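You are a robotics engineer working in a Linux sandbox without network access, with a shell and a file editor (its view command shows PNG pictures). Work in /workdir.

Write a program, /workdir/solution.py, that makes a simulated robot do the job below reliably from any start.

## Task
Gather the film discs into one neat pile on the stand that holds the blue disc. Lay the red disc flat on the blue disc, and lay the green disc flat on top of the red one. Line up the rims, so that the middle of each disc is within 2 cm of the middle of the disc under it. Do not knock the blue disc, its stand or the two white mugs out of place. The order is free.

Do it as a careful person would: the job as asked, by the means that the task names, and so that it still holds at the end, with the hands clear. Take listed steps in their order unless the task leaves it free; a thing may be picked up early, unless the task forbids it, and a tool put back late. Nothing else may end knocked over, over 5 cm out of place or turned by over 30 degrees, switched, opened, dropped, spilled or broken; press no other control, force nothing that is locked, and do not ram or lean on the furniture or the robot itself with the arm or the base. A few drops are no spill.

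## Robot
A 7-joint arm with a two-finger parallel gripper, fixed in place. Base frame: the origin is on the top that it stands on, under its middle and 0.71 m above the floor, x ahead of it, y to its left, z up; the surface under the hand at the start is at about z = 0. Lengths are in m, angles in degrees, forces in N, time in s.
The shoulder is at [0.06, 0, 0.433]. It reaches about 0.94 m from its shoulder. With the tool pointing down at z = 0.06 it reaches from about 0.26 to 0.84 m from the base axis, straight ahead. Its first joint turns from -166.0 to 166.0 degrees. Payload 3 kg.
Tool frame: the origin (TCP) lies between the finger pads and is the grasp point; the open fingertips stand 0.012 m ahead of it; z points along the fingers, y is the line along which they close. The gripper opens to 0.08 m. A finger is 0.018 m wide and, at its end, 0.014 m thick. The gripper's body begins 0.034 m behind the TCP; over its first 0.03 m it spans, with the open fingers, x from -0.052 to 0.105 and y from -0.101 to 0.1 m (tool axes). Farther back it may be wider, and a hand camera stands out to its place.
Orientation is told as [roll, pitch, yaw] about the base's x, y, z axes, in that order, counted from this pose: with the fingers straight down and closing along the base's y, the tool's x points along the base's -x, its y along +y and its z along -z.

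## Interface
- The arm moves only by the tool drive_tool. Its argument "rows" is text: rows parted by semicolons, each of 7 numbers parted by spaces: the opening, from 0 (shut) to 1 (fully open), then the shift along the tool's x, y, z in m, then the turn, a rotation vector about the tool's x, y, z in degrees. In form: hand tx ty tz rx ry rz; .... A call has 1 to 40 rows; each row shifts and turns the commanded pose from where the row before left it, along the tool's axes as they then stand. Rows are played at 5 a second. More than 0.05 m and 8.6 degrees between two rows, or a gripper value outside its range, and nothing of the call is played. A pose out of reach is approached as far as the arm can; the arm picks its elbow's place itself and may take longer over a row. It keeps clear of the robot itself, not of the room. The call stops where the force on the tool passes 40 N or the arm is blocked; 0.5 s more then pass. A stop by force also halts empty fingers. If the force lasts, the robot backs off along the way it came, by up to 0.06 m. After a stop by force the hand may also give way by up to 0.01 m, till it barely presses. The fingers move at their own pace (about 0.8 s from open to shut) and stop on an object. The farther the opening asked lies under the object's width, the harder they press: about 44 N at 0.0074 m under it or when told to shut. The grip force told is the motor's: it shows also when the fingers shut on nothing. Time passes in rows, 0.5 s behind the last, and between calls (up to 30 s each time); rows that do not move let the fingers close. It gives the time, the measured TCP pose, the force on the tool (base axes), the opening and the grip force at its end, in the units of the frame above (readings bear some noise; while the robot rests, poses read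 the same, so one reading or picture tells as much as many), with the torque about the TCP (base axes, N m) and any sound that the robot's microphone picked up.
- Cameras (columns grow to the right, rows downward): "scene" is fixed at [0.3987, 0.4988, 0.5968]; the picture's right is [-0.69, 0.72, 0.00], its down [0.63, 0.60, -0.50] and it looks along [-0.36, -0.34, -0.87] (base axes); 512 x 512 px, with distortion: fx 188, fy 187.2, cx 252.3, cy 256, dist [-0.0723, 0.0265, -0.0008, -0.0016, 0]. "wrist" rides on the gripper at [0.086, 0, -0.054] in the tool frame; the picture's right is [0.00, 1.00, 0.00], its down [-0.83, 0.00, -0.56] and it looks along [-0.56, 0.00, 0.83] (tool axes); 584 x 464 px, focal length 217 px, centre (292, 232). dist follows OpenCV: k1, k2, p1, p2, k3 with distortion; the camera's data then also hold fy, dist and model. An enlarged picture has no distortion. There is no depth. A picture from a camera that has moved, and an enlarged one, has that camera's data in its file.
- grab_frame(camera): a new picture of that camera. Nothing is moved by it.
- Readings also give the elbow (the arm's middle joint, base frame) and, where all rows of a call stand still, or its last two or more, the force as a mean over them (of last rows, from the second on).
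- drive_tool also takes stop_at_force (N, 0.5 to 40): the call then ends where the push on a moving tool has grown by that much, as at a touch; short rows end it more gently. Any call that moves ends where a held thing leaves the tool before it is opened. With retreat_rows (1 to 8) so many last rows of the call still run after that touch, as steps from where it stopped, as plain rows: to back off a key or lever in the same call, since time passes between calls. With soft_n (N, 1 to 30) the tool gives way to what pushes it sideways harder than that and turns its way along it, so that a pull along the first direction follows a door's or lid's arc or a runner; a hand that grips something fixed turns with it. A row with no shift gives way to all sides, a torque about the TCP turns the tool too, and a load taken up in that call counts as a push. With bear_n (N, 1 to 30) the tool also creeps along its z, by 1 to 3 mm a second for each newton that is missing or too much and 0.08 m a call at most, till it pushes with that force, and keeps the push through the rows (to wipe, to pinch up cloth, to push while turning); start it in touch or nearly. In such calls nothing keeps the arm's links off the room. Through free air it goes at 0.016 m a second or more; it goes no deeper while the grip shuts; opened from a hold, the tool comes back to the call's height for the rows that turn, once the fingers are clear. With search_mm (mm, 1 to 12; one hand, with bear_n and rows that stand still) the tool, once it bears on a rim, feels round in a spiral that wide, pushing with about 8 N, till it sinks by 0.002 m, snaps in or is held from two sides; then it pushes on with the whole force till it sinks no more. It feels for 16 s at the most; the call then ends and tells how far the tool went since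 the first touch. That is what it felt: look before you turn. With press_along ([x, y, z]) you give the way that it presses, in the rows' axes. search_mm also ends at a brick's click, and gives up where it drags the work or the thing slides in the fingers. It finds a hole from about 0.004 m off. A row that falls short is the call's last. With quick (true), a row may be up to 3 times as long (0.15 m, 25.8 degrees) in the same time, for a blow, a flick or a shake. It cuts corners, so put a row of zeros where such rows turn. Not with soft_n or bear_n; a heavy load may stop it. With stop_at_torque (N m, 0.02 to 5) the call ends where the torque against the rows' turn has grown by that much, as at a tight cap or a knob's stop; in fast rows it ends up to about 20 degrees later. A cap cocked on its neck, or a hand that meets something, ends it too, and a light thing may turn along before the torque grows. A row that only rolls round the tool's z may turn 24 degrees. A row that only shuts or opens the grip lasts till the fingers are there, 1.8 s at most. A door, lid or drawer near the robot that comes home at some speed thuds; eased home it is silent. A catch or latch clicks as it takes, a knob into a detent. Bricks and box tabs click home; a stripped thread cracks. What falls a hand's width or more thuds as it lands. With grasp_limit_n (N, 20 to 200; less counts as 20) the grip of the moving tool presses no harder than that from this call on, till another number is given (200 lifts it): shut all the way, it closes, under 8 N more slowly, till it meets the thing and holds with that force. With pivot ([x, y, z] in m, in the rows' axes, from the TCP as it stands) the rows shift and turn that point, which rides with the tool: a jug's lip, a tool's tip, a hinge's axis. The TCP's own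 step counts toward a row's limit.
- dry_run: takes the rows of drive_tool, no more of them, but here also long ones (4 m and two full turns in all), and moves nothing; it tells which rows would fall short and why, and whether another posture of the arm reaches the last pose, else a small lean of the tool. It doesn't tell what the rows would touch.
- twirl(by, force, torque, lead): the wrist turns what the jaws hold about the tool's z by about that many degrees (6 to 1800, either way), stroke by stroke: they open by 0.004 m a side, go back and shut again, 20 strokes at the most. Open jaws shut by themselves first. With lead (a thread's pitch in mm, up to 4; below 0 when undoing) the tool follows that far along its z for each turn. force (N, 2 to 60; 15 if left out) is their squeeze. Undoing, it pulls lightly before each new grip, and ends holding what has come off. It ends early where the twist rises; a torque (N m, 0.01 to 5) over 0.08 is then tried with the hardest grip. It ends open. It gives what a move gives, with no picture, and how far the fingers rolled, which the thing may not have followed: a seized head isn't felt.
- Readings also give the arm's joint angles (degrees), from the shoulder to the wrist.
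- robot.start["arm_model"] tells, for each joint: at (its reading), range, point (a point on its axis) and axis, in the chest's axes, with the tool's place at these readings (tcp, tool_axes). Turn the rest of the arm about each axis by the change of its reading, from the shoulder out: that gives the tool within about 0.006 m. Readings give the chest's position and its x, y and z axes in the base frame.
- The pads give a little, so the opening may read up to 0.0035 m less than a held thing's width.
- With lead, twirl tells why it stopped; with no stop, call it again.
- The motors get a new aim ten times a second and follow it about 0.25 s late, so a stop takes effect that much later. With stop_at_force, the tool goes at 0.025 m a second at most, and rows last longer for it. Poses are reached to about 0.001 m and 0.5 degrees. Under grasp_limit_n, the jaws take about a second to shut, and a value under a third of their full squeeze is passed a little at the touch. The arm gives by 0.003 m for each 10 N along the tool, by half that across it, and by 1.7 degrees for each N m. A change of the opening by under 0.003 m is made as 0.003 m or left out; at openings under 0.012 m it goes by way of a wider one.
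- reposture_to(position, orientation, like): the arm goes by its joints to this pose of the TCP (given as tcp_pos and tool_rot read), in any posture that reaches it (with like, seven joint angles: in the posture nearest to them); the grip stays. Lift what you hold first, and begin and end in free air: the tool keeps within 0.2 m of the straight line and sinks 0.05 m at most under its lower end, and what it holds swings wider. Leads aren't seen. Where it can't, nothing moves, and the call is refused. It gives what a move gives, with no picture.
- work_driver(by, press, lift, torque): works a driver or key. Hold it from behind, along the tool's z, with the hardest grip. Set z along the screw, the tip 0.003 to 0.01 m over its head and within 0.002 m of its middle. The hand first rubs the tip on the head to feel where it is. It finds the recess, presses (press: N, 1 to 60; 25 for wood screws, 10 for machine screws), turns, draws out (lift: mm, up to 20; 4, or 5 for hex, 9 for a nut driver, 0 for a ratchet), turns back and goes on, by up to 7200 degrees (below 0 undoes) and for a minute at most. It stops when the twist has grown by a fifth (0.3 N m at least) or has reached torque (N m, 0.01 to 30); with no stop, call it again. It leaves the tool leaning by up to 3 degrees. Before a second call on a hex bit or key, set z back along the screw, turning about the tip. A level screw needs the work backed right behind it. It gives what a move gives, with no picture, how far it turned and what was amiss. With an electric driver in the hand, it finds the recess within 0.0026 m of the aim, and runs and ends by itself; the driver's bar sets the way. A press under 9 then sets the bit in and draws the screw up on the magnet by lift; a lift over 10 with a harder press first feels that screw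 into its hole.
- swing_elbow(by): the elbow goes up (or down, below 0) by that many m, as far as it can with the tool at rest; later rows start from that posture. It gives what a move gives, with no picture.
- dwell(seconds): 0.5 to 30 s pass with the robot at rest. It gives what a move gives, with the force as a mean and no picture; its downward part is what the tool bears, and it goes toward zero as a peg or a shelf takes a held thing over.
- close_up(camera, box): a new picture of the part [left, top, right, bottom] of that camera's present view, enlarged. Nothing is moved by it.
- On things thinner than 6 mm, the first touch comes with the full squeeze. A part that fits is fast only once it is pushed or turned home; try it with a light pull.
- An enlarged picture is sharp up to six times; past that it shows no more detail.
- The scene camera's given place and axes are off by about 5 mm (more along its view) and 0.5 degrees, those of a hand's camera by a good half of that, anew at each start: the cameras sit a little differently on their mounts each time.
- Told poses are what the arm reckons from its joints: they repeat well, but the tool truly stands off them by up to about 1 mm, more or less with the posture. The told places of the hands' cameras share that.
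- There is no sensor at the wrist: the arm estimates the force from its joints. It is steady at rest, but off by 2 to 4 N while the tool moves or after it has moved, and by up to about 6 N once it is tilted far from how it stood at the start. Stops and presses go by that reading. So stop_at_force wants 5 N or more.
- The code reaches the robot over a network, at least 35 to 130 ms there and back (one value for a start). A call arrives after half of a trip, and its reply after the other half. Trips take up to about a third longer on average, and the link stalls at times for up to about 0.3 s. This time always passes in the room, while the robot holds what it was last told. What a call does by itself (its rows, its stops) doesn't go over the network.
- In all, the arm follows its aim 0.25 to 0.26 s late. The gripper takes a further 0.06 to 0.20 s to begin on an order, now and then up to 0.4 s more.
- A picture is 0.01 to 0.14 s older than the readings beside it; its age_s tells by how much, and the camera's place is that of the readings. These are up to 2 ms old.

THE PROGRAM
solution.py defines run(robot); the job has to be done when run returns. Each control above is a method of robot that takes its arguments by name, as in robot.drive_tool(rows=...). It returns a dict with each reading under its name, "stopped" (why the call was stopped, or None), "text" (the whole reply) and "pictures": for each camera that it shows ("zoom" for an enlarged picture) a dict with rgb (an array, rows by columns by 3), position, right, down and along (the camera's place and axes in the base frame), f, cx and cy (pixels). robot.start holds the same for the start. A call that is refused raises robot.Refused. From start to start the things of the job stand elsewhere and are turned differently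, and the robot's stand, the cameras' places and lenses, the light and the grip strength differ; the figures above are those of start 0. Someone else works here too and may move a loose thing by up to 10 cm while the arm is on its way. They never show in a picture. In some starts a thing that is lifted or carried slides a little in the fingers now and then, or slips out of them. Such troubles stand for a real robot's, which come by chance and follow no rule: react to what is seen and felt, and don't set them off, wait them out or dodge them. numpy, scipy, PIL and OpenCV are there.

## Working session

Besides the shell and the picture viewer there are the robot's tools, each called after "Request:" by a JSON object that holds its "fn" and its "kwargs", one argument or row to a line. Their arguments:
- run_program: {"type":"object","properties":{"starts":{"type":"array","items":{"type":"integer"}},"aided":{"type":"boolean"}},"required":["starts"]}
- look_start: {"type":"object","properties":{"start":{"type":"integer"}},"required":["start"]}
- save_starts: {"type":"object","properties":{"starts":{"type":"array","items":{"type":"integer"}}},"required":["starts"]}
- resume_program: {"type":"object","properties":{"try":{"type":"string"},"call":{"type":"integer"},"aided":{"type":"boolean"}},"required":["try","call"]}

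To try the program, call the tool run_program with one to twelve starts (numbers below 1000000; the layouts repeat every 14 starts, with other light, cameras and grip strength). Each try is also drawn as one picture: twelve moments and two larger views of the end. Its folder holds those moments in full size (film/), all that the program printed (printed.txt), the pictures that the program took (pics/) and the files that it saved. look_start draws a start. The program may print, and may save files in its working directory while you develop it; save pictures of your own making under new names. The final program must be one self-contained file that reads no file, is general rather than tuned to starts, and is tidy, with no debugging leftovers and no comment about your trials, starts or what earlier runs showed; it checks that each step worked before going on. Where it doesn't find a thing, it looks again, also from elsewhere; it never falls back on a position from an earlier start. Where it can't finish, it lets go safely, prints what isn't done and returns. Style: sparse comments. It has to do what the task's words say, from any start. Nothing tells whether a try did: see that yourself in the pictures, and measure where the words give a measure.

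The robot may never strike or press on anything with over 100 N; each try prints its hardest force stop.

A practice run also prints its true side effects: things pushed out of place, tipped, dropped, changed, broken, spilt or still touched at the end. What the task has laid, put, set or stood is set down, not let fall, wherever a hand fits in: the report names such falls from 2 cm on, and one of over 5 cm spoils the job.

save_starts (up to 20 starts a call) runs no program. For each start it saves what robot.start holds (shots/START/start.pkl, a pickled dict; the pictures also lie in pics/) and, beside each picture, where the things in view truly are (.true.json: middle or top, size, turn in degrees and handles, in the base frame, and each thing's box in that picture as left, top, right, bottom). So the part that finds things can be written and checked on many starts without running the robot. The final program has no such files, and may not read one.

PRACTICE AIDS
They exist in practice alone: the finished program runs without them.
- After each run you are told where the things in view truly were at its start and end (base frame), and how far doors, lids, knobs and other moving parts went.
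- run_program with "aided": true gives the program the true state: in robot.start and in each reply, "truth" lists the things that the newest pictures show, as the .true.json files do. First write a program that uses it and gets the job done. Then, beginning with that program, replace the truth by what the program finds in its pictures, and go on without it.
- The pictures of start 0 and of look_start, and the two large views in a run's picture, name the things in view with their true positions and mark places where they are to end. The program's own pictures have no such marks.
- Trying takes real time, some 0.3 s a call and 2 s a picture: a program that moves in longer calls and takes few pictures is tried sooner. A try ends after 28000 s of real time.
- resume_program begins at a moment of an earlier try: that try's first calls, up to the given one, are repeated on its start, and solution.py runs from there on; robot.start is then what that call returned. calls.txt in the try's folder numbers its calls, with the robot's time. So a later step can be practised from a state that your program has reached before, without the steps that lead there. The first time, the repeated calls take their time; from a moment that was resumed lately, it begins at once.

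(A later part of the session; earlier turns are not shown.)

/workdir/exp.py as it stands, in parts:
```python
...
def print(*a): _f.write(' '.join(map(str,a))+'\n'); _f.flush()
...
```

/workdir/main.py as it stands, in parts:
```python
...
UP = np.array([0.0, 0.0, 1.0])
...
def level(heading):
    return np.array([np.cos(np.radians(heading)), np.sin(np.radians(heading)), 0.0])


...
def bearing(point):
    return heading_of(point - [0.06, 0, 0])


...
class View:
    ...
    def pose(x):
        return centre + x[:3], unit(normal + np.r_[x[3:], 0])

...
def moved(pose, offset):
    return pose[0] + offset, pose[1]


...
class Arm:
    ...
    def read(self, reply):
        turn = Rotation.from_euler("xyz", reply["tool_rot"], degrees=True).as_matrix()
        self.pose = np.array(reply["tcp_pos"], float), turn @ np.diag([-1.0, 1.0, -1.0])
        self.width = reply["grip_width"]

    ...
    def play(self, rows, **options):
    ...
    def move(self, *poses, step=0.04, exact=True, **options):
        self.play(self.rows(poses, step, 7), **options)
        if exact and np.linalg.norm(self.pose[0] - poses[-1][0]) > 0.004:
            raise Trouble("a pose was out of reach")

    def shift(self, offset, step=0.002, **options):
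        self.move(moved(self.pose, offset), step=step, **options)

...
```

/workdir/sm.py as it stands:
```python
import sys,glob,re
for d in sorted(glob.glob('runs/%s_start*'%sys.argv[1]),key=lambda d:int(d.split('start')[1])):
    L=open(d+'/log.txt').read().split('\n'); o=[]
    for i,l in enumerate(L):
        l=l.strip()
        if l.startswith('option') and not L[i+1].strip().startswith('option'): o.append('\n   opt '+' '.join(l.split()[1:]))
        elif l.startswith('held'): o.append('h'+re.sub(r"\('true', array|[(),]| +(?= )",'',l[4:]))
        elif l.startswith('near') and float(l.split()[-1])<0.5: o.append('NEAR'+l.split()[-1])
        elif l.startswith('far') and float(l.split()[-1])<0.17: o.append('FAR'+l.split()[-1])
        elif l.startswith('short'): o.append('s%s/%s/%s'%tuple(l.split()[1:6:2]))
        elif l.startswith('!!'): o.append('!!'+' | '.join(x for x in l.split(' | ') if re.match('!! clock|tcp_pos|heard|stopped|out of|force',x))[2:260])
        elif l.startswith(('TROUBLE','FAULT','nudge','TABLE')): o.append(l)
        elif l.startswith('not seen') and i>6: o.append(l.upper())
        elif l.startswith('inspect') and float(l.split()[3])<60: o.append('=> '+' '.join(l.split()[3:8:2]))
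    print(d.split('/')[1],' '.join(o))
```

```bash
cd /workdir; sed -n 370,400p main.py; grep -v '# dbg$' main.py > solution.py; python -c "import ast;ast.parse(open('solution.py').read())"; python sm.py 015
```

```text
class Arm:
    def __init__(self, robot):
        self.robot = robot
        self.opening = 1.0
        self.read(robot.start)

    def read(self, reply):
        turn = Rotation.from_euler("xyz", reply["tool_rot"], degrees=True).as_matrix()
        self.pose = np.array(reply["tcp_pos"], float), turn @ np.diag([-1.0, 1.0, -1.0])
        self.width = reply["grip_width"]

    def holding(self):
        return self.opening == 0 and 0.0002 < self.width < 0.004

    def rows(self, poses, step, turn):
        rows = []
        position, axes = self.pose
        for goal, goal_axes in poses:
            spin = Rotation.from_matrix(axes.T @ goal_axes).as_rotvec()
            count = int(max(np.linalg.norm(goal - position) / step, np.degrees(np.linalg.norm(spin)) / turn)) + 1
            for _ in range(count):
                row = np.r_[self.opening, (goal - position) @ axes / count, np.degrees(spin) / count]
                rows.append(" ".join(f"{value:.5f}" for value in row))
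                axes = axes @ Rotation.from_rotvec(spin / count).as_matrix()
            position, axes = goal, goal_axes
        return rows

    def play(self, rows, **options):
        for first in range(0, len(rows), 40):
            reply = self.robot.drive_tool(rows="; ".join(rows[first:first + 40]), **options)
015_start43 FAULT [8. 0. 0.] 
   opt 0.001 -1 -45 -45 [] h [-0.9 -0.7 55.9] known -1.0 [-1.5 0.1 54.9] h [-0.8 -0.7 55.9] known -0.9 [-1.4 0.7 55.3] s0.2/6.0/16.2 s-0.1/6.1/10.8 => 9.2 10.2 6.4 nudge lean 0 outward 62 sole 17.4 => 0.1 0.0 1.7 FAULT [  0.   0. -14.] 
   opt 0.001 -1 -45 -45 [] h [-1.7 -0.7 52.4] known -0.8 [-2.  0.3 51.1] h [-1.7 -0.9 52.4] known -1.7 [-2.9 0.3 51.6] s-26.6/-1.8/9.4 s-26.5/-1.8/9.4 => 5.2 9.3 24.5 nudge lean 0 outward -50 sole 16.2 => 0.4 0.1 1.9
015_start45 FAULT [ 0.  0. 10.] 
   opt 0.004 -1 -45 -35 [] h [-0.1 -0.9 52.6] known 0.4 [-1.3 -1.2 52.8] h [-0.1 -1. 52.6] known -0.1 [-1.1 -0.9 53.8] s12.1/-0.2/18.4 s11.9/-0.1/13.7 => 9.0 10.6 13.4 nudge lean 0 outward -217 sole 16.8 => 0.8 0.2 2.1 FAULT [ 6.  0. -8.] 
   opt 0.007 -1 -45 -25 [] FAR0.16 h [ 0.2 -1.3 53.7] known 0.6 [-1.  -1.  53.7] h [ 0.4 -0.9 53.6] known 0.2 [-0.7 -1.  54.1] s-23.9/7.4/9.1 s-23.8/7.4/9.1 => 4.6 8.7 23.0 nudge lean 24 outward -9 sole 16.0 => 6.9 9.4 7.7 nudge lean 12 outward -44 sole 17.6 => 7.2 8.5 2.5 nudge lean 12 outward -54 sole 18.5 => 0.6 0.2 3.5
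015_start46 FAULT [-8.  0.  0.] 
   opt 0.007 -1 -45 -25 [] h [ 0.4 -0.8 53.4] known 0.8 [ 0.6 -0.8 52.3] h [ 0.5 -0.9 53.4] known 0.4 [ 0.6 -0.6 52.7] s0.1/-8.9/15.6 s-0.2/-8.9/10.8 => 9.7 10.0 9.4 nudge lean 0 outward -126 sole 16.6 => 0.5 0.0 0.5 FAULT [ 0.  0. -9.] 
   opt 0.007 -1 -45 -25 [] h [-1.3 -0.9 53.3] known -0.6 [-1.3 -1.  52.8] h [-1.3 -0.9 53.4] known -1.3 [-0.3 -0.7 53.3] s-31.8/-1.1/9.2 s-31.8/-1.1/9.2 NOT SEEN GREEN WRIST => 4.0 8.7 30.0 TROUBLE the disc's low rim is out of reach => 4.4 8.9 30.0 TROUBLE the disc's low rim is out of reach => 4.2 8.9 29.5 TROUBLE the disc's low rim is out of reach => 4.2 8.9 29.7 TROUBLE the disc's low rim is out of reach => 4.1 8.9 29.7 TROUBLE the disc's low rim is out of reach => 4.6 9.0 29.6 TROUBLE the disc's low rim is out of reach => 4.3 8.9 29.7
015_start47 FAULT [ 0.  0. 10.] 
   opt 0.004 -1 -45 -35 [] h [-1. 0.6 52.6] known -0.5 [-0.2 1.3 51.7] h [-0.9 0.5 52.6] known -1.0 [-0.7 1.3 50.9] s9.1/-0.3/19.2 s9.2/-0.4/14.1 => 9.7 10.6 10.3 nudge lean 0 outward -216 sole 17.0 => 0.8 0.1 0.3 FAULT [ 6.  0. -8.] 
   opt 0.004 -1 -45 -35 [] h [-0.6 0.5 52.4] known -0.1 [-0.1 1.4 51.5] h [-0.6 0.5 52.5] known -0.6 [ 0.3 1.1 51.8] NOT SEEN GREEN WRIST NOT SEEN GREEN WRIST NOT SEEN GREEN WRIST => 1.5 8.8 43.0 nudge lean 12 outward -16 sole 13.3 => 6.2 9.8 9.8 nudge lean 0 outward -29 sole 16.9 => 6.9 9.3 1.8 nudge lean 0 outward -45 sole 18.1 => 6.7 8.8 1.7 nudge lean 0 outward -45 sole 18.5 => 6.7 8.8 1.3 nudge lean 0 outward -44 sole 18.5 => 6.6 8.7 1.2 nudge lean 0 outward -39 sole 18.5 => 6.6 8.7 1.3
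015_start48 FAULT [-8.  0.  0.] 
   opt 0.007 -1 -45 -25 [] h [-1.4 -1.1 52.8] known -0.3 [-1.9 -1.  53.4] h [-1.5 -1.3 52.9] known -1.4 [-2.3 -1.6 53.4] s0.8/-8.1/15.9 s0.9/-8.1/11.3 => 8.7 9.9 9.1 nudge lean 0 outward -137 sole 17.3 => -0.4 0.1 2.2 FAULT [ 0.  0. -9.] 
   opt 0.007 -1 -45 -25 [] h [-1. -1.1 53.7] known -0.1 [-0.9 -1.8 53.8] h [-1. -1.2 53.8] known -1.0 [-0.8 -1.4 53.9] s-12.9/0.6/9.0 s-12.9/0.6/8.9 => 7.1 8.8 10.5 nudge lean 12 outward -18 sole 18.0 => 1.0 0.1 3.9
015_start49 FAULT [ 0.  0. -9.] 
   opt 0.001 -1 -45 -45 [] h [-0.4 -0.9 52.8] known -0.4 [-0.3 -0.5 52. ] h [-0.4 -0.9 52.9] known -0.4 [ 0.2 -0.5 52.3] s-29.3/-2.2/10.9 s-29.3/-2.2/11.0 NOT SEEN RED WRIST => 4.3 10.5 28.2 TROUBLE the disc's low rim is out of reach => 4.5 10.5 28.2 TROUBLE the disc's low rim is out of reach => 4.6 10.5 28.1 TROUBLE the disc's low rim is out of reach => 4.6 10.5 28.0 TROUBLE the disc's low rim is out of reach => 4.4 10.5 28.2 TROUBLE the disc's low rim is out of reach => 4.4 10.5 28.0 TROUBLE the disc's low rim is out of reach => 4.2 10.5 28.1
015_start50 FAULT [8. 0. 0.] 
   opt 0.007 -1 -45 -25 [] h [-1. -0.9 53.9] known -0.5 [-2.8 -1.  53.2] h [-1.1 -1. 53.9] known -1.0 [-2.1 -1.2 53.5] s2.2/7.1/16.3 s2.3/7.1/11.5 => 9.6 10.3 8.3 nudge lean 0 outward 100 sole 16.9 => 0.6 0.1 1.6 FAULT [  0.   0. -14.] 
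   opt 0.007 -1 -45 -25 [] h [-0.5 -1.1 53. ] known -0.6 [-1.8 -1.  52.9] h [-0.5 -1.1 53. ] known -0.5 [-2.1 -0.8 52.9] s-26.7/0.1/9.1 s-26.6/0.1/9.1 => 5.0 8.9 24.5 nudge lean 24 outward -27 sole 16.2 => 7.1 9.5 7.4 nudge lean 12 outward 17 sole 17.6 => 7.5 9.3 2.1 nudge lean 0 outward -73 sole 18.2 => 7.5 9.1 1.9 nudge lean 0 outward -72 sole 18.4 => 7.1 9.1 1.9 nudge lean 0 outward -75 sole 18.0 => 7.6 9.1 1.7 nudge lean 0 outward -72 sole 18.4 => 7.5 9.3 1.6
015_start51 FAULT [-8.  0.  0.] 
   opt 0.001 -1 -45 -45 [] h [-1.4 -1.2 54. ] known -0.5 [-2.5 -0.9 53.9] h [-1.4 -1.2 54. ] known -1.4 [-2.1 -0.  53.7] s0.9/-9.7/16.0 s0.7/-9.8/10.9 => 9.1 10.8 10.0 nudge lean 0 outward -152 sole 17.4 => 0.0 0.1 1.3 FAULT [ 0.  0. -9.] 
   opt 0.001 -1 -45 -45 [] h [-2. -1.2 52.5] known -1.8 [-3.  -0.4 52.3] h [-2. -1.3 52.7] known -2.0 [-2.4 0.2 52.1] s-17.7/-0.8/9.2 s-17.7/-0.8/9.2 => 6.0 9.1 15.7 nudge lean 12 outward -47 sole 17.7 => 0.3 0.2 2.9
```

Request:
{"fn": "run_program", "kwargs": {
  "starts": [52,53,54,55,56,57,58,59,60,61,62,63]
}}

```text
start 52: the program ran to its end; ended at 84 s after 105 calls; force stops 0; side effects: none; picture: runs/016_start52/film.png
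truly, at the start (base frame, m): film disc middle [0.036, 0.812, 0.096], turned -45.0 degrees; film disc middle [0.474, 0.587, 0.023], turned -45.0 degrees; film disc middle [0.551, 0.297, 0.096], turned -45.0 degrees; mug middle [0.049, 0.824, 0.048], turned 45.0 degrees
truly, at the end (base frame, m): film disc middle [0.472, 0.587, 0.024], turned -81.0 degrees; film disc middle [0.474, 0.587, 0.023], turned -45.0 degrees; film disc middle [0.472, 0.587, 0.026], turned -20.0 degrees; first disc stand middle [0.474, 0.587, 0.017], turned -45.0 degrees; mug middle [0.564, 0.31, 0.048], turned 45.0 degrees
The red and the green disc lie flat on the blue one.

start 53: the program ran to its end; ended at 83 s after 108 calls; force stops 0; side effects: none; picture: runs/016_start53/film.png
truly, at the start (base frame, m): film disc middle [0.155, 0.65, 0.096], turned -45.0 degrees; film disc middle [0.474, 0.587, 0.023], turned -45.0 degrees; film disc middle [0.552, 0.297, 0.096], turned -45.0 degrees; mug middle [0.564, 0.31, 0.048], turned 45.0 degrees
truly, at the end (base frame, m): film disc middle [0.472, 0.588, 0.024], turned -63.0 degrees; film disc middle [0.474, 0.587, 0.023], turned -45.0 degrees; film disc middle [0.476, 0.588, 0.026], turned -10.0 degrees; first disc stand middle [0.474, 0.587, 0.017], turned -45.0 degrees; mug middle [0.564, 0.31, 0.048], turned 45.0 degrees; mug middle [0.168, 0.662, 0.048], turned 45.0 degrees
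The red and the green disc lie flat on the blue one.

start 54: the program ran to its end; ended at 83 s after 105 calls; force stops 0; side effects: none; picture: runs/016_start54/film.png
truly, at the start (base frame, m): film disc middle [0.123, 0.725, 0.096], turned -45.0 degrees; film disc middle [0.509, 0.552, 0.023], turned -45.0 degrees; film disc middle [0.587, 0.262, 0.096], turned -45.0 degrees; mug middle [0.6, 0.274, 0.048], turned 45.0 degrees
truly, at the end (base frame, m): film disc middle [0.508, 0.553, 0.024], turned -80.0 degrees; film disc middle [0.508, 0.551, 0.026], turned -18.0 degrees; first disc stand middle [0.509, 0.552, 0.017], turned -45.0 degrees; mug middle [0.6, 0.274, 0.048], turned 45.0 degrees
The red and the green disc lie flat on the blue one.

start 55: the program ran to its end; ended at 72 s after 104 calls; force stops 0; side effects: none; picture: runs/016_start55/film.png
truly, at the start (base frame, m): film disc middle [0.092, 0.587, 0.096], turned -45.0 degrees; film disc middle [0.438, 0.552, 0.023], turned -45.0 degrees; film disc middle [0.516, 0.262, 0.096], turned -45.0 degrees; first disc stand middle [0.438, 0.552, 0.017], turned -45.0 degrees; mug middle [0.105, 0.6, 0.048], turned 45.0 degrees; mug middle [0.529, 0.274, 0.048], turned 45.0 degrees
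truly, at the end (base frame, m): film disc middle [0.437, 0.552, 0.024], turned -68.0 degrees; film disc middle [0.438, 0.552, 0.023], turned -45.0 degrees; film disc middle [0.439, 0.552, 0.026], turned -8.0 degrees; first disc stand middle [0.438, 0.552, 0.017], turned -45.0 degrees; mug middle [0.529, 0.274, 0.048], turned 45.0 degrees; mug middle [0.105, 0.6, 0.048], turned 45.0 degrees
The red and the green disc lie flat on the blue one.

start 56: the program ran to its end; ended at 84 s after 104 calls; force stops 0; side effects: none; picture: runs/016_start56/film.png
truly, at the start (base frame, m): film disc middle [0.039, 0.535, 0.096], turned -45.0 degrees; film disc middle [0.438, 0.552, 0.023], turned -45.0 degrees; film disc middle [0.516, 0.262, 0.096], turned -45.0 degrees; mug middle [0.529, 0.275, 0.048], turned 45.0 degrees; first disc stand middle [0.438, 0.552, 0.017], turned -45.0 degrees
truly, at the end (base frame, m): film disc middle [0.438, 0.55, 0.024], turned -71.0 degrees; film disc middle [0.438, 0.552, 0.023], turned -45.0 degrees; film disc middle [0.438, 0.55, 0.026], turned -7.0 degrees; first disc stand middle [0.438, 0.552, 0.017], turned -45.0 degrees; mug middle [0.529, 0.275, 0.048], turned 45.0 degrees; mug middle [0.052, 0.547, 0.048], turned 45.0 degrees
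The red and the green disc lie flat on the blue one.

start 57: the program ran to its end; ended at 30 s after 40 calls; force stops 0; side effects: disc was dropped, not set down; disc doesn't lie flat; film disc was let fall 16 cm into its place; picture: runs/016_start57/film.png
truly, at the start (base frame, m): film disc middle [0.038, 0.74, 0.096], turned -45.0 degrees; film disc middle [0.438, 0.552, 0.023], turned -45.0 degrees; film disc middle [0.516, 0.262, 0.096], turned -45.0 degrees; first disc stand middle [0.438, 0.552, 0.017], turned -45.0 degrees; mug middle [0.529, 0.275, 0.048], turned 45.0 degrees
truly, at the end (base frame, m): film disc middle [0.369, 0.501, 0.016], turned -71.0 degrees; film disc middle [0.44, 0.552, 0.023], turned -45.0 degrees; film disc middle [0.516, 0.262, 0.096], turned -45.0 degrees; first disc stand middle [0.438, 0.552, 0.017], turned -45.0 degrees; mug middle [0.529, 0.275, 0.048], turned 45.0 degrees
Not done: the red disc on the blue one and the green disc on the red one (the red disc has fallen where the fingers cannot get under it).

start 58: the program ran to its end; ended at 80 s after 104 calls; force stops 0; side effects: none; picture: runs/016_start58/film.png
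truly, at the start (base frame, m): film disc middle [0.06, 0.626, 0.096], turned -45.0 degrees; film disc middle [0.438, 0.622, 0.023], turned -45.0 degrees; film disc middle [0.516, 0.332, 0.096], turned -45.0 degrees; mug middle [0.529, 0.345, 0.048], turned 45.0 degrees; first disc stand middle [0.438, 0.622, 0.017], turned -45.0 degrees
truly, at the end (base frame, m): film disc middle [0.438, 0.621, 0.024], turned -66.0 degrees; film disc middle [0.441, 0.622, 0.026], turned -12.0 degrees; first disc stand middle [0.438, 0.622, 0.017], turned -45.0 degrees; mug middle [0.529, 0.345, 0.048], turned 45.0 degrees; mug middle [0.073, 0.638, 0.048], turned 45.0 degrees
The red and the green disc lie flat on the blue one.

start 59: the program ran to its end; ended at 79 s after 103 calls; force stops 0; side effects: none; picture: runs/016_start59/film.png
truly, at the start (base frame, m): film disc middle [0.206, 0.643, 0.096], turned -45.0 degrees; film disc middle [0.438, 0.622, 0.023], turned -45.0 degrees; film disc middle [0.516, 0.333, 0.096], turned -45.0 degrees; mug middle [0.218, 0.656, 0.048], turned 45.0 degrees; mug middle [0.529, 0.345, 0.048], turned 45.0 degrees; first disc stand middle [0.438, 0.622, 0.017], turned -45.0 degrees
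truly, at the end (base frame, m): film disc middle [0.438, 0.621, 0.024], turned -44.0 degrees; film disc middle [0.439, 0.621, 0.026], turned -2.0 degrees; first disc stand middle [0.438, 0.622, 0.017], turned -45.0 degrees; mug middle [0.218, 0.656, 0.048], turned 45.0 degrees; mug middle [0.529, 0.345, 0.048], turned 45.0 degrees
The red and the green disc lie flat on the blue one.

start 60: the program ran to its end; ended at 76 s after 104 calls; force stops 0; side effects: none; picture: runs/016_start60/film.png
truly, at the start (base frame, m): film disc middle [0.175, 0.6, 0.096], turned -45.0 degrees; film disc middle [0.544, 0.587, 0.023], turned -45.0 degrees; film disc middle [0.622, 0.297, 0.096], turned -45.0 degrees; mug middle [0.635, 0.31, 0.048], turned 45.0 degrees; first disc stand middle [0.544, 0.587, 0.017], turned -45.0 degrees
truly, at the end (base frame, m): film disc middle [0.542, 0.587, 0.024], turned -55.0 degrees; film disc middle [0.545, 0.587, 0.026], turned -1.0 degrees; first disc stand middle [0.544, 0.587, 0.017], turned -45.0 degrees; mug middle [0.635, 0.31, 0.048], turned 45.0 degrees; mug middle [0.188, 0.612, 0.048], turned 45.0 degrees
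The red and the green disc lie flat on the blue one.

start 61: the program ran to its end; ended at 81 s after 104 calls; force stops 0; side effects: none; picture: runs/016_start61/film.png
truly, at the start (base frame, m): film disc middle [0.061, 0.485, 0.096], turned -45.0 degrees; film disc middle [0.474, 0.516, 0.023], turned -45.0 degrees; film disc middle [0.552, 0.226, 0.096], turned -45.0 degrees; mug middle [0.073, 0.498, 0.048], turned 45.0 degrees
truly, at the end (base frame, m): film disc middle [0.472, 0.516, 0.024], turned -64.0 degrees; film disc middle [0.474, 0.516, 0.023], turned -45.0 degrees; film disc middle [0.472, 0.515, 0.026], turned -7.0 degrees; first disc stand middle [0.474, 0.516, 0.017], turned -45.0 degrees; mug middle [0.564, 0.239, 0.048], turned 45.0 degrees; mug middle [0.073, 0.498, 0.048], turned 45.0 degrees
The red and the green disc lie flat on the blue one.

start 62: the program ran to its end; ended at 84 s after 104 calls; force stops 0; side effects: none; picture: runs/016_start62/film.png
truly, at the start (base frame, m): film disc middle [0.269, 0.579, 0.096], turned -45.0 degrees; film disc middle [0.509, 0.552, 0.023], turned -45.0 degrees; film disc middle [0.587, 0.262, 0.096], turned -45.0 degrees; mug middle [0.599, 0.275, 0.048], turned 45.0 degrees; first disc stand middle [0.509, 0.552, 0.017], turned -45.0 degrees
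truly, at the end (base frame, m): film disc middle [0.507, 0.551, 0.024], turned -44.0 degrees; film disc middle [0.509, 0.552, 0.023], turned -45.0 degrees; film disc middle [0.509, 0.55, 0.026], turned 1.0 degrees; first disc stand middle [0.509, 0.552, 0.017], turned -45.0 degrees; mug middle [0.282, 0.592, 0.048], turned 45.0 degrees; mug middle [0.599, 0.275, 0.048], turned 45.0 degrees
The red and the green disc lie flat on the blue one.

start 63: the program ran to its end; ended at 72 s after 104 calls; force stops 0; side effects: none; picture: runs/016_start63/film.png
truly, at the start (base frame, m): film disc middle [0.224, 0.79, 0.096], turned -45.0 degrees; film disc middle [0.473, 0.658, 0.023], turned -45.0 degrees; film disc middle [0.551, 0.368, 0.096], turned -45.0 degrees; mug middle [0.564, 0.381, 0.048], turned 45.0 degrees
truly, at the end (base frame, m): film disc middle [0.472, 0.658, 0.024], turned -66.0 degrees; film disc middle [0.474, 0.658, 0.023], turned -45.0 degrees; film disc middle [0.472, 0.657, 0.026], turned -25.0 degrees; first disc stand middle [0.473, 0.658, 0.017], turned -45.0 degrees; mug middle [0.564, 0.381, 0.048], turned 45.0 degrees; mug middle [0.236, 0.803, 0.048], turned 45.0 degrees
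The red and the green disc lie flat on the blue one.
```

View /workdir/runs/016_start57/film.png

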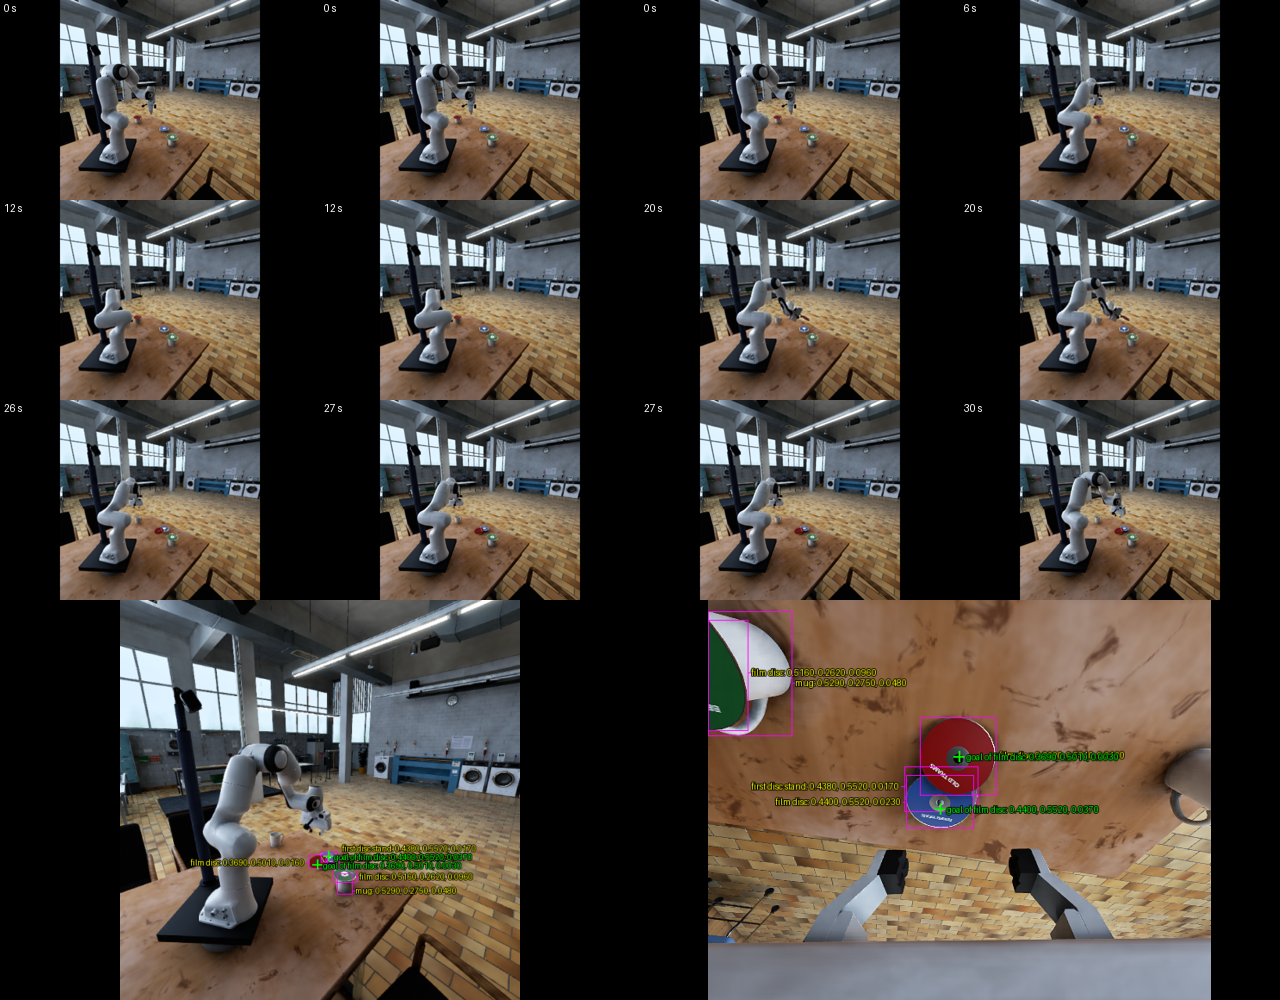

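```bash
cd /workdir; cat runs/016_start57/calls.txt | cut -c1-260; ls runs/016_start57 runs/016_start57/pics
```

```text
1 0.0 s grab_frame
2 0.1 s grab_frame
3 0.2 s close_up
4 0.3 s grab_frame
5 0.4 s close_up
6 0.5 s grab_frame
7 0.6 s close_up
8 2.9 s drive_tool
9 3.0 s grab_frame
10 3.1 s close_up
11 5.9 s drive_tool
12 5.9 s grab_frame
13 6.0 s close_up
14 6.1 s dry_run
15 8.7 s drive_tool
16 8.7 s grab_frame
17 8.8 s close_up
18 10.7 s drive_tool
19 10.8 s grab_frame
20 10.8 s close_up
21 11.8 s drive_tool
22 13.0 s drive_tool
23 13.1 s grab_frame
24 13.1 s close_up
25 14.9 s drive_tool
26 16.7 s drive_tool
27 19.6 s drive_tool
28 21.0 s drive_tool
29 23.6 s drive_tool
30 26.1 s drive_tool
31 26.2 s grab_frame
32 26.2 s close_up
33 26.3 s grab_frame
34 26.4 s close_up
35 26.5 s grab_frame
36 26.6 s close_up
37 29.2 s drive_tool
38 29.3 s grab_frame
39 29.4 s close_up
40 30.2 s drive_tool
runs/016_start57:
calls.txt
film
film.png
pics
printed.txt
solution.py

runs/016_start57/pics:
000_scene.json
000_scene.png
000_wrist.json
000_wrist.png
001_wrist.json
001_wrist.png
002_scene.json
002_scene.png
003_zoom.json
003_zoom.png
004_wrist.json
004_wrist.png
005_zoom.json
005_zoom.png
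006_wrist.json
006_wrist.png
007_zoom.json
007_zoom.png
009_wrist.json
009_wrist.png
010_zoom.json
010_zoom.png
013_wrist.json
013_wrist.png
014_zoom.json
014_zoom.png
017_wrist.json
017_wrist.png
018_zoom.json
018_zoom.png
020_wrist.json
020_wrist.png
021_zoom.json
021_zoom.png
025_wrist.json
025_wrist.png
026_zoom.json
026_zoom.png
035_wrist.json
035_wrist.png
036_zoom.json
036_zoom.png
037_wrist.json
037_wrist.png
038_zoom.json
038_zoom.png
039_scene.json
039_scene.png
040_zoom.json
040_zoom.png
042_wrist.json
042_wrist.png
043_zoom.json
043_zoom.png
```

```bash
cd /workdir; ls -d runs/*start40; cat runs/*start40/calls.txt | tr '\n' ';' | cut -c1-2500; echo; tail -25 runs/*start40/log.txt | cut -c1-400; cat shots/0/pics/000_scene.true.json 2>/dev/null | head -c 1500; ls shots/0 shots/0/pics
```

```text
runs/013_start40
1 0.1 s grab_frame;2 0.2 s close_up;3 0.3 s grab_frame;4 0.4 s close_up;5 0.5 s grab_frame;6 0.6 s close_up;7 4.2 s drive_tool;8 4.3 s grab_frame;9 4.4 s close_up;10 7.2 s drive_tool;11 7.3 s grab_frame;12 7.3 s close_up;13 7.5 s dry_run;14 10.1 s drive_tool;15 10.1 s grab_frame;16 10.2 s close_up;17 12.2 s drive_tool;18 12.3 s grab_frame;19 12.3 s close_up;20 13.4 s drive_tool;21 14.6 s drive_tool;22 14.6 s grab_frame;23 14.7 s close_up;24 16.5 s drive_tool;25 18.3 s drive_tool;26 20.4 s drive_tool;27 22.1 s drive_tool;28 24.7 s drive_tool;29 26.9 s drive_tool;30 27.0 s grab_frame;31 27.1 s close_up;32 27.2 s grab_frame;33 27.2 s close_up;34 27.3 s grab_frame;35 30.7 s drive_tool;36 30.8 s grab_frame;37 33.7 s drive_tool;38 33.8 s grab_frame;39 35.5 s drive_tool;40 35.6 s grab_frame;41 39.1 s drive_tool;42 39.2 s grab_frame;43 42.0 s drive_tool;44 42.0 s grab_frame;45 44.8 s drive_tool;46 44.8 s grab_frame;47 47.2 s drive_tool;48 47.3 s grab_frame;

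   saw red wrist [127.2 722.2  96.1] tilt 0.2 (120, 14) mount [ 0. -0. -0.] ('err', array([ 4.2, -3.8, -0.9]), 0)
   saw green wrist [588.5 258.2  98.8] tilt 0.0 (120, 40) mount [-0.  0.  0.] ('err', array([ 1.5, -3.8,  1.8]), 0)
   saw blue wrist [511.3 547.4  25.8] tilt 0.0 (120, 38) mount [-0. -0. -0.] ('err', array([ 2.3, -4.6,  1.8]), 0)
   saw blue wrist [510.7 551.4  24.3] tilt 0.1 (120, 40) mount [ 1.5 -0.4 -0.3] ('err', array([ 1.7, -0.6,  0.3]), 0)
   saw red wrist [123.9 724.6  96.7] tilt 0.1 (120, 40) mount [ 1.3 -1.6 -1.1] ('err', array([ 0.9, -1.4, -0.3]), 0)
inspect red height 70.4 tilt 0.1 apart 423.7 7.2
   option 0.000 -1 -45 -45 []
   saw red wrist [123.9 724.8  96.6] tilt 0.3 (120, 22) mount [ 1.5 -1.5 -1.6] ('err', array([ 0.9, -1.2, -0.4]), 0)
   saw red wrist [124.1 724.   97.1] tilt 0.3 (120, 40) mount [ 1.6 -1.6 -2. ] ('err', array([ 1.1, -2. ,  0.1]), 0)
   saw red wrist [124.1 724.   97.1] tilt 0.1 (118, 40) mount [ 1.7 -1.6 -2. ] ('err', array([ 1.1, -2. ,  0.1]), 0)
!! clock: 20.4 | tcp_pos: [0.3413, 0.5935, 0.2137] | tool_rot: [-67.9, -1.6, 107.2] | force: [2.6, -0.5, -1.2] | torque: [0.16, -0.05, 0.05] | grip_width: 0.0 | grasp_force: 23.7 | joint angles: [87.4, 35.8, -14.5, 113.5, -103.0, 47.7, 61.1] | elbow: [0.0919, 0.2481, 0.6429] | joints allow a turn about the tool's z of: [60.0, -270.0] | chest position: [-0.0002, -0.0001, 0.433] | chest axes: [[1.0,
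TROUBLE the arm was stopped (stopped in row 8: the held thing left the tool; the commanded pose is now the measured one)
   not seen red wrist
   not seen red wrist
   not seen red scene
   not seen red wrist
   not seen red wrist
   not seen red wrist
   not seen red wrist
   not seen red wrist
   not seen red wrist
   not seen red wrist
{"time_s": 0.0, "things": [{"name": "film disc", "centre": [0.039, 0.535, 0.096], "size": [0.12, 0.114, 0.002], "yaw": -45.0, "tilt": 0, "foot_top_z": [0.095, 0.097], "box": [326, 252, 366, 289]}, {"name": "film disc", "centre": [0.438, 0.552, 0.023], "size": [0.12, 0.114, 0.002], "yaw": -45.0, "tilt": 0, "foot_top_z": [0.022, 0.024], "box": [234, 362, 283, 418]}, {"name": "film disc", "centre": [0.516, 0.262, 0.096], "size": [0.12, 0.114, 0.002], "yaw": -45.0, "tilt": 0, "foot_top_z": [0.095, 0.097], "box": [130, 302, 179, 352]}, {"name": "mug", "centre": [0.052, 0.547, 0.048], "size": [0.116, 0.078, 0.095], "yaw": 45.0, "tilt": 0, "foot_top_z": [0.0, 0.095], "handles": [[0.09, 0.585, 0.056]], "box": [323, 267, 352, 299]}]}shots/0:
pics
start.pkl

shots/0/pics:
000_scene.json
000_scene.png
000_scene.true.json
000_wrist.json
000_wrist.png
000_wrist.true.json
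```

```bash
cd /workdir; ls runs/*start40/film; python - <<'E'
from PIL import Image
import glob
f=sorted(glob.glob('runs/*start40/film.png'))[-1]
im=Image.open(f); print(im.size); im.crop((0,600,1280,1000)).save('m.png')
E
```

```text
00_0s.png
01_7s.png
02_12s.png
03_12s.png
04_18s.png
05_25s.png
06_27s.png
07_34s.png
08_39s.png
09_39s.png
10_45s.png
11_47s.png
(1280, 1000)
```

View /workdir/m.png

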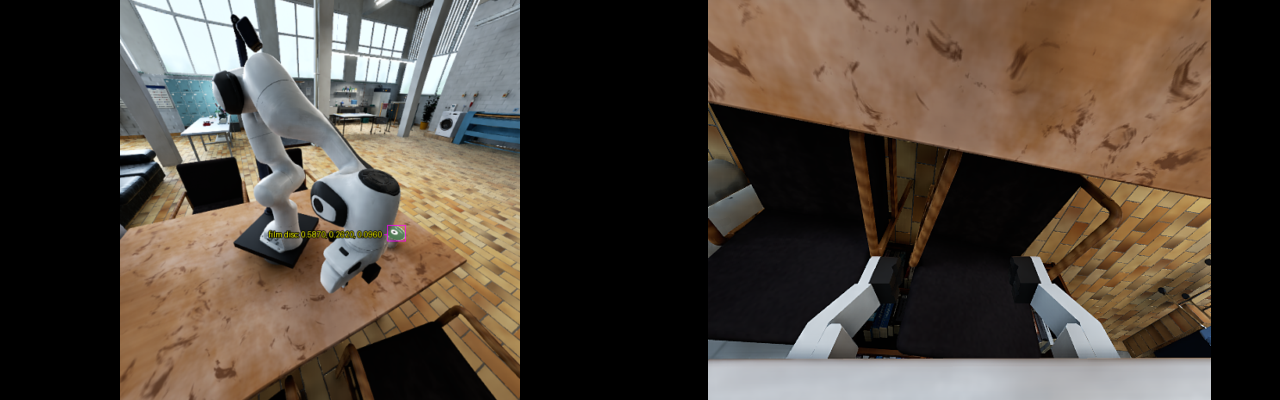

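```bash
cd /workdir; ls runs/013_start40/pics | tail -42 | tr '\n' ' '; python - <<'E'
from PIL import Image
import glob
fs=sorted(glob.glob('runs/013_start40/pics/*_wrist.png'))[-9:]+sorted(glob.glob('runs/013_start40/pics/*_scene.png'))[-1:]
W=Image.new('RGB',(584*3,464*2))
for i,f in enumerate([fs[1],fs[2],fs[3],fs[4],fs[5],fs[-1]]):
    W.paste(Image.open(f),((i%3)*584,(i//3)*464)); print(f)
W.save('m.png')
E
```

```text
009_zoom.json 009_zoom.png 012_wrist.json 012_wrist.png 013_zoom.json 013_zoom.png 016_wrist.json 016_wrist.png 017_zoom.json 017_zoom.png 020_wrist.json 020_wrist.png 021_zoom.json 021_zoom.png 024_wrist.json 024_wrist.png 025_zoom.json 025_zoom.png 034_wrist.json 034_wrist.png 035_zoom.json 035_zoom.png 036_wrist.json 036_wrist.png 037_zoom.json 037_zoom.png 038_scene.json 038_scene.png 040_wrist.json 040_wrist.png 043_wrist.json 043_wrist.png 045_wrist.json 045_wrist.png 048_wrist.json 048_wrist.png 050_wrist.json 050_wrist.png 053_wrist.json 053_wrist.png 055_wrist.json 055_wrist.png runs/013_start40/pics/036_wrist.png
runs/013_start40/pics/040_wrist.png
runs/013_start40/pics/043_wrist.png
runs/013_start40/pics/045_wrist.png
runs/013_start40/pics/048_wrist.png
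runs/013_start40/pics/038_scene.png
```

View /workdir/m.png

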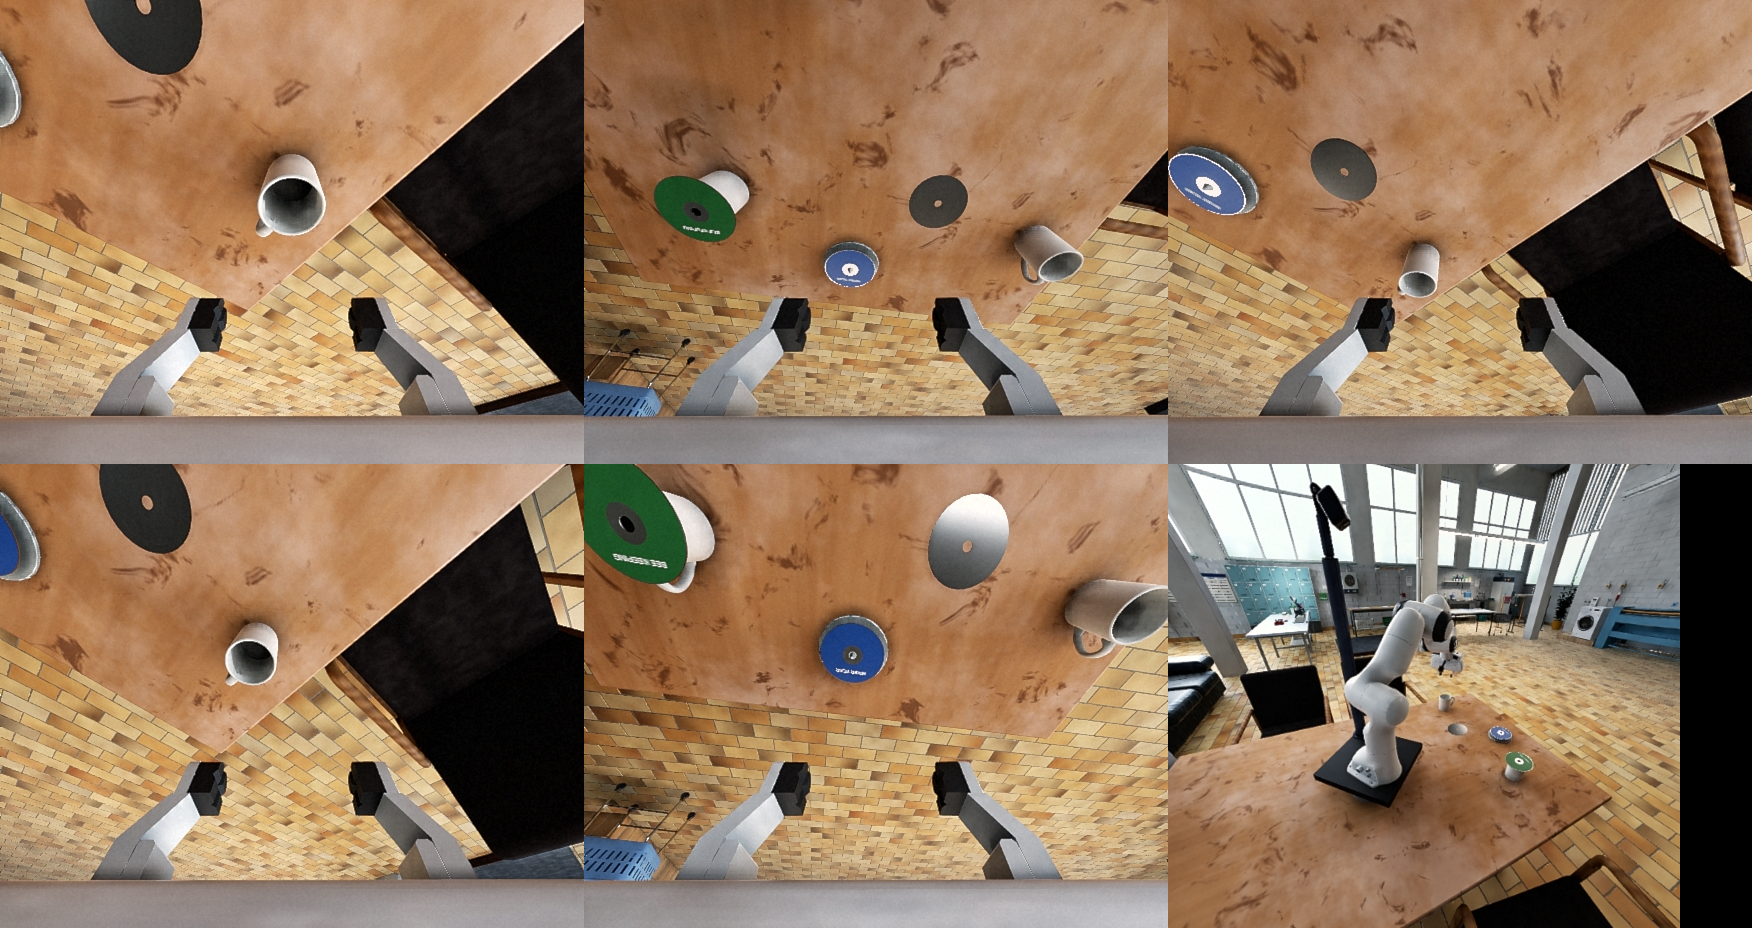

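```bash
cd /workdir; cat > e_hook.py <<'E'

def discs(reply):
    return [(np.array(t["centre"]), t["tilt"], t["yaw"]) for t in reply.get("truth") or [] if t["name"] == "film disc"]

def run(robot):
    arm = Arm(robot)
    def state(tag):
        r = robot.grab_frame(camera="wrist")
        d = sorted(discs(r), key=lambda d: np.linalg.norm(d[0] - arm.pose[0]))
        print(tag, "tcp", arm.pose[0] * 1000, "w %.1f" % (arm.width * 1000), "F", arm.reply["force"], arm.reply["grasp_force"], d[0][0] * 1000, d[0][1:])
        return d
    arm.move(moved(arm.pose, 0.001 * UP))
    c = [d for d in state("start") if d[0][2] < 0.02][0][0]
    b = bearing(c)
    lean = np.radians(35)
    ahead, left = level(b), level(b + 90)
    z = np.sin(lean) * ahead - np.cos(lean) * UP
    axes = np.array([np.cross(left, z), left, z]).T
    tip = np.array([0.009 * -np.sign(axes[2, 0]), 0, 0.012])
    print(axes, tip)
    for inner in (0.004,):
        W = 0.064
        arm.opening = W / 0.08
        goal = np.r_[c[:2], 0] + (inner + W / 2) * left - axes @ tip, axes
        arm.move(moved(goal, 0.1 * UP), moved(goal, 0.012 * UP))
        state("over")
        robot.close_up(camera="wrist", box=[172, 200, 412, 400])
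        try:
            arm.move(moved(goal, -0.008 * UP), step=0.002, stop_at_force=6)
        except Trouble as t:
            print(t)
        print("tip z", (arm.pose[0] + axes @ tip)[2] * 1000)
        state("touch")
        robot.close_up(camera="wrist", box=[172, 200, 412, 400])
        arm.opening = 0
        arm.play(["0 0 0 0 0 0 0"], grasp_limit_n=20)
        state("shut")
        robot.close_up(camera="wrist", box=[172, 200, 412, 400])
        try:
            arm.shift(0.05 * UP, step=0.005)
        except Trouble as t:
            print(t)
        state("lift")
        robot.close_up(camera="wrist", box=[172, 200, 412, 400])
E
cat main.py e_hook.py > solution.py
```

```text
(no output)
```

Request:
{"fn": "resume_program", "kwargs": {
  "try": "013_start40",
  "call": 35,
  "aided": true
}}

```text
start 40: the program ran to its end; ended at 46 s after 14 calls; force stops 0; side effects: disc tipped; picture: runs/017_start40/film.png
truly, at the start (base frame, m): film disc middle [0.123, 0.726, 0.096], turned -45.0 degrees; film disc middle [0.509, 0.552, 0.023], turned -45.0 degrees; film disc middle [0.587, 0.262, 0.096], turned -45.0 degrees
truly, at the end (base frame, m): film disc middle [0.253, 0.526, 0.001], turned 38.0 degrees; film disc middle [0.509, 0.552, 0.023], turned -45.0 degrees; film disc middle [0.587, 0.262, 0.096], turned -45.0 degrees; mug middle [0.135, 0.738, 0.048], turned 45.0 degrees; first disc stand middle [0.509, 0.552, 0.017], turned -45.0 degrees
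start tcp [305.3 358.3 351.5] w 80.1 F [0.4, -2.4, -0.2] 0.1 [260. 524.   1.] (180, 38.0)
[[-0.3 -0.9  0.2]
 [-0.8  0.4  0.5]
 [-0.6  0.  -0.8]] [0. 0. 0.]
over tcp [226.2 538.2  26.9] w 64.0 F [0.1, -1.5, 2.0] 0.1 [260. 524.   1.] (180, 38.0)
the arm was stopped (stopped in row 9: the force on the tool changed by as much as was asked; the commanded pose now lies on the row's line, as far along as the tool got)
tip z 1.307987541372683
touch tcp [227.1 537.1  16.3] w 64.0 F [0.9, -1.3, 3.7] 0.2 [261. 524.   1.] (180, 38.0)
shut tcp [226.8 537.3  16.7] w 0.0 F [0.5, -0.3, 2.0] 24.1 [253. 526.   1.] (180, 38.0)
lift tcp [226.9 537.2  65.1] w 0.0 F [1.1, -1.2, 1.4] 22.9 [253. 526.   1.] (180, 38.0)
```

```bash
cd /workdir; cat > z4.py <<'E'
import sys,glob
from PIL import Image
fs=sorted(glob.glob('runs/%s*/pics/*_zoom.png'%sys.argv[1]))
if len(sys.argv)>2: fs=eval('fs[%s]'%sys.argv[2])
n=min(len(fs),4); m=(len(fs)+n-1)//n
W=Image.new('RGB',(440*n,366*m))
for i,f in enumerate(fs): W.paste(Image.open(f).resize((440,366)),((i%n)*440,(i//n)*366))
W.save('m.png'); print(len(fs))
E
python z4.py 017
```

```text
4
```

View /workdir/m.png

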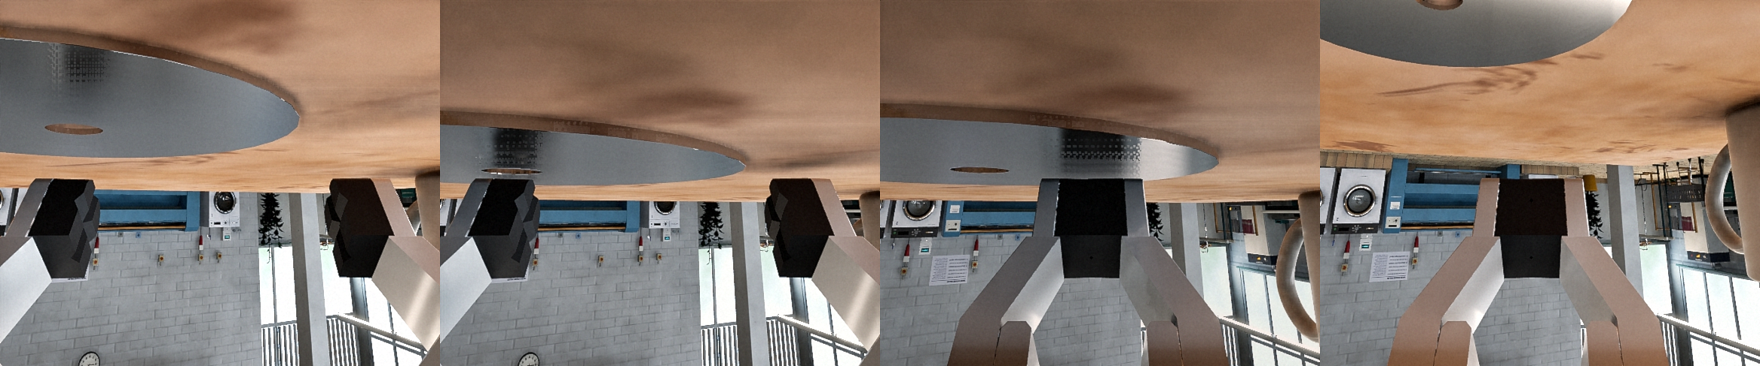

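```bash
cd /workdir; sed -i 's/z = np.sin(lean) \* ahead - np.cos(lean) \* UP\r\?$/z = -np.sin(lean) * ahead - np.cos(lean) * UP/' e_hook.py; grep -n "z = " e_hook.py; cat main.py e_hook.py > solution.py
```

```text
17:    z = -np.sin(lean) * ahead - np.cos(lean) * UP
```

Request:
{"fn": "resume_program", "kwargs": {
  "try": "013_start40",
  "call": 35,
  "aided": true
}}

```text
start 40: the program ran to its end; ended at 44 s after 14 calls; force stops 0; side effects: disc tipped; picture: runs/018_start40/film.png
truly, at the start (base frame, m): film disc middle [0.123, 0.726, 0.096], turned -45.0 degrees; film disc middle [0.509, 0.552, 0.023], turned -45.0 degrees; film disc middle [0.587, 0.262, 0.096], turned -45.0 degrees
truly, at the end (base frame, m): film disc middle [0.258, 0.524, 0.001], turned 38.0 degrees; film disc middle [0.509, 0.552, 0.023], turned -45.0 degrees; film disc middle [0.587, 0.262, 0.096], turned -45.0 degrees; mug middle [0.135, 0.738, 0.048], turned 45.0 degrees; first disc stand middle [0.509, 0.552, 0.017], turned -45.0 degrees
start tcp [305.3 358.3 351.5] w 80.1 F [0.4, -2.4, -0.2] 0.1 [260. 524.   1.] (180, 38.0)
[[-0.3 -0.9 -0.2]
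 [-0.8  0.4 -0.5]
 [ 0.6  0.  -0.8]] [-0.  0.  0.]
over tcp [225.8 537.7  27.8] w 64.0 F [0.3, -2.4, 0.5] 0.1 [260. 524.   1.] (180, 38.0)
the arm was stopped (stopped in row 9: the force on the tool changed by as much as was asked; the commanded pose now lies on the row's line, as far along as the tool got)
tip z 1.6079875413726845
touch tcp [226.8 537.4  16.6] w 64.0 F [-0.3, -2.6, 2.5] 0.2 [261. 524.   1.] (180, 38.0)
shut tcp [226.1 536.8  16.7] w 0.0 F [-0.2, -2.3, 3.8] 15.7 [258. 524.   1.] (180, 38.0)
lift tcp [226.1 535.9  66.2] w 0.0 F [1.1, -1.5, 0.4] 15.4 [258. 524.   1.] (180, 38.0)
```

```bash
cd /workdir; python z4.py 018
```

```text
4
```

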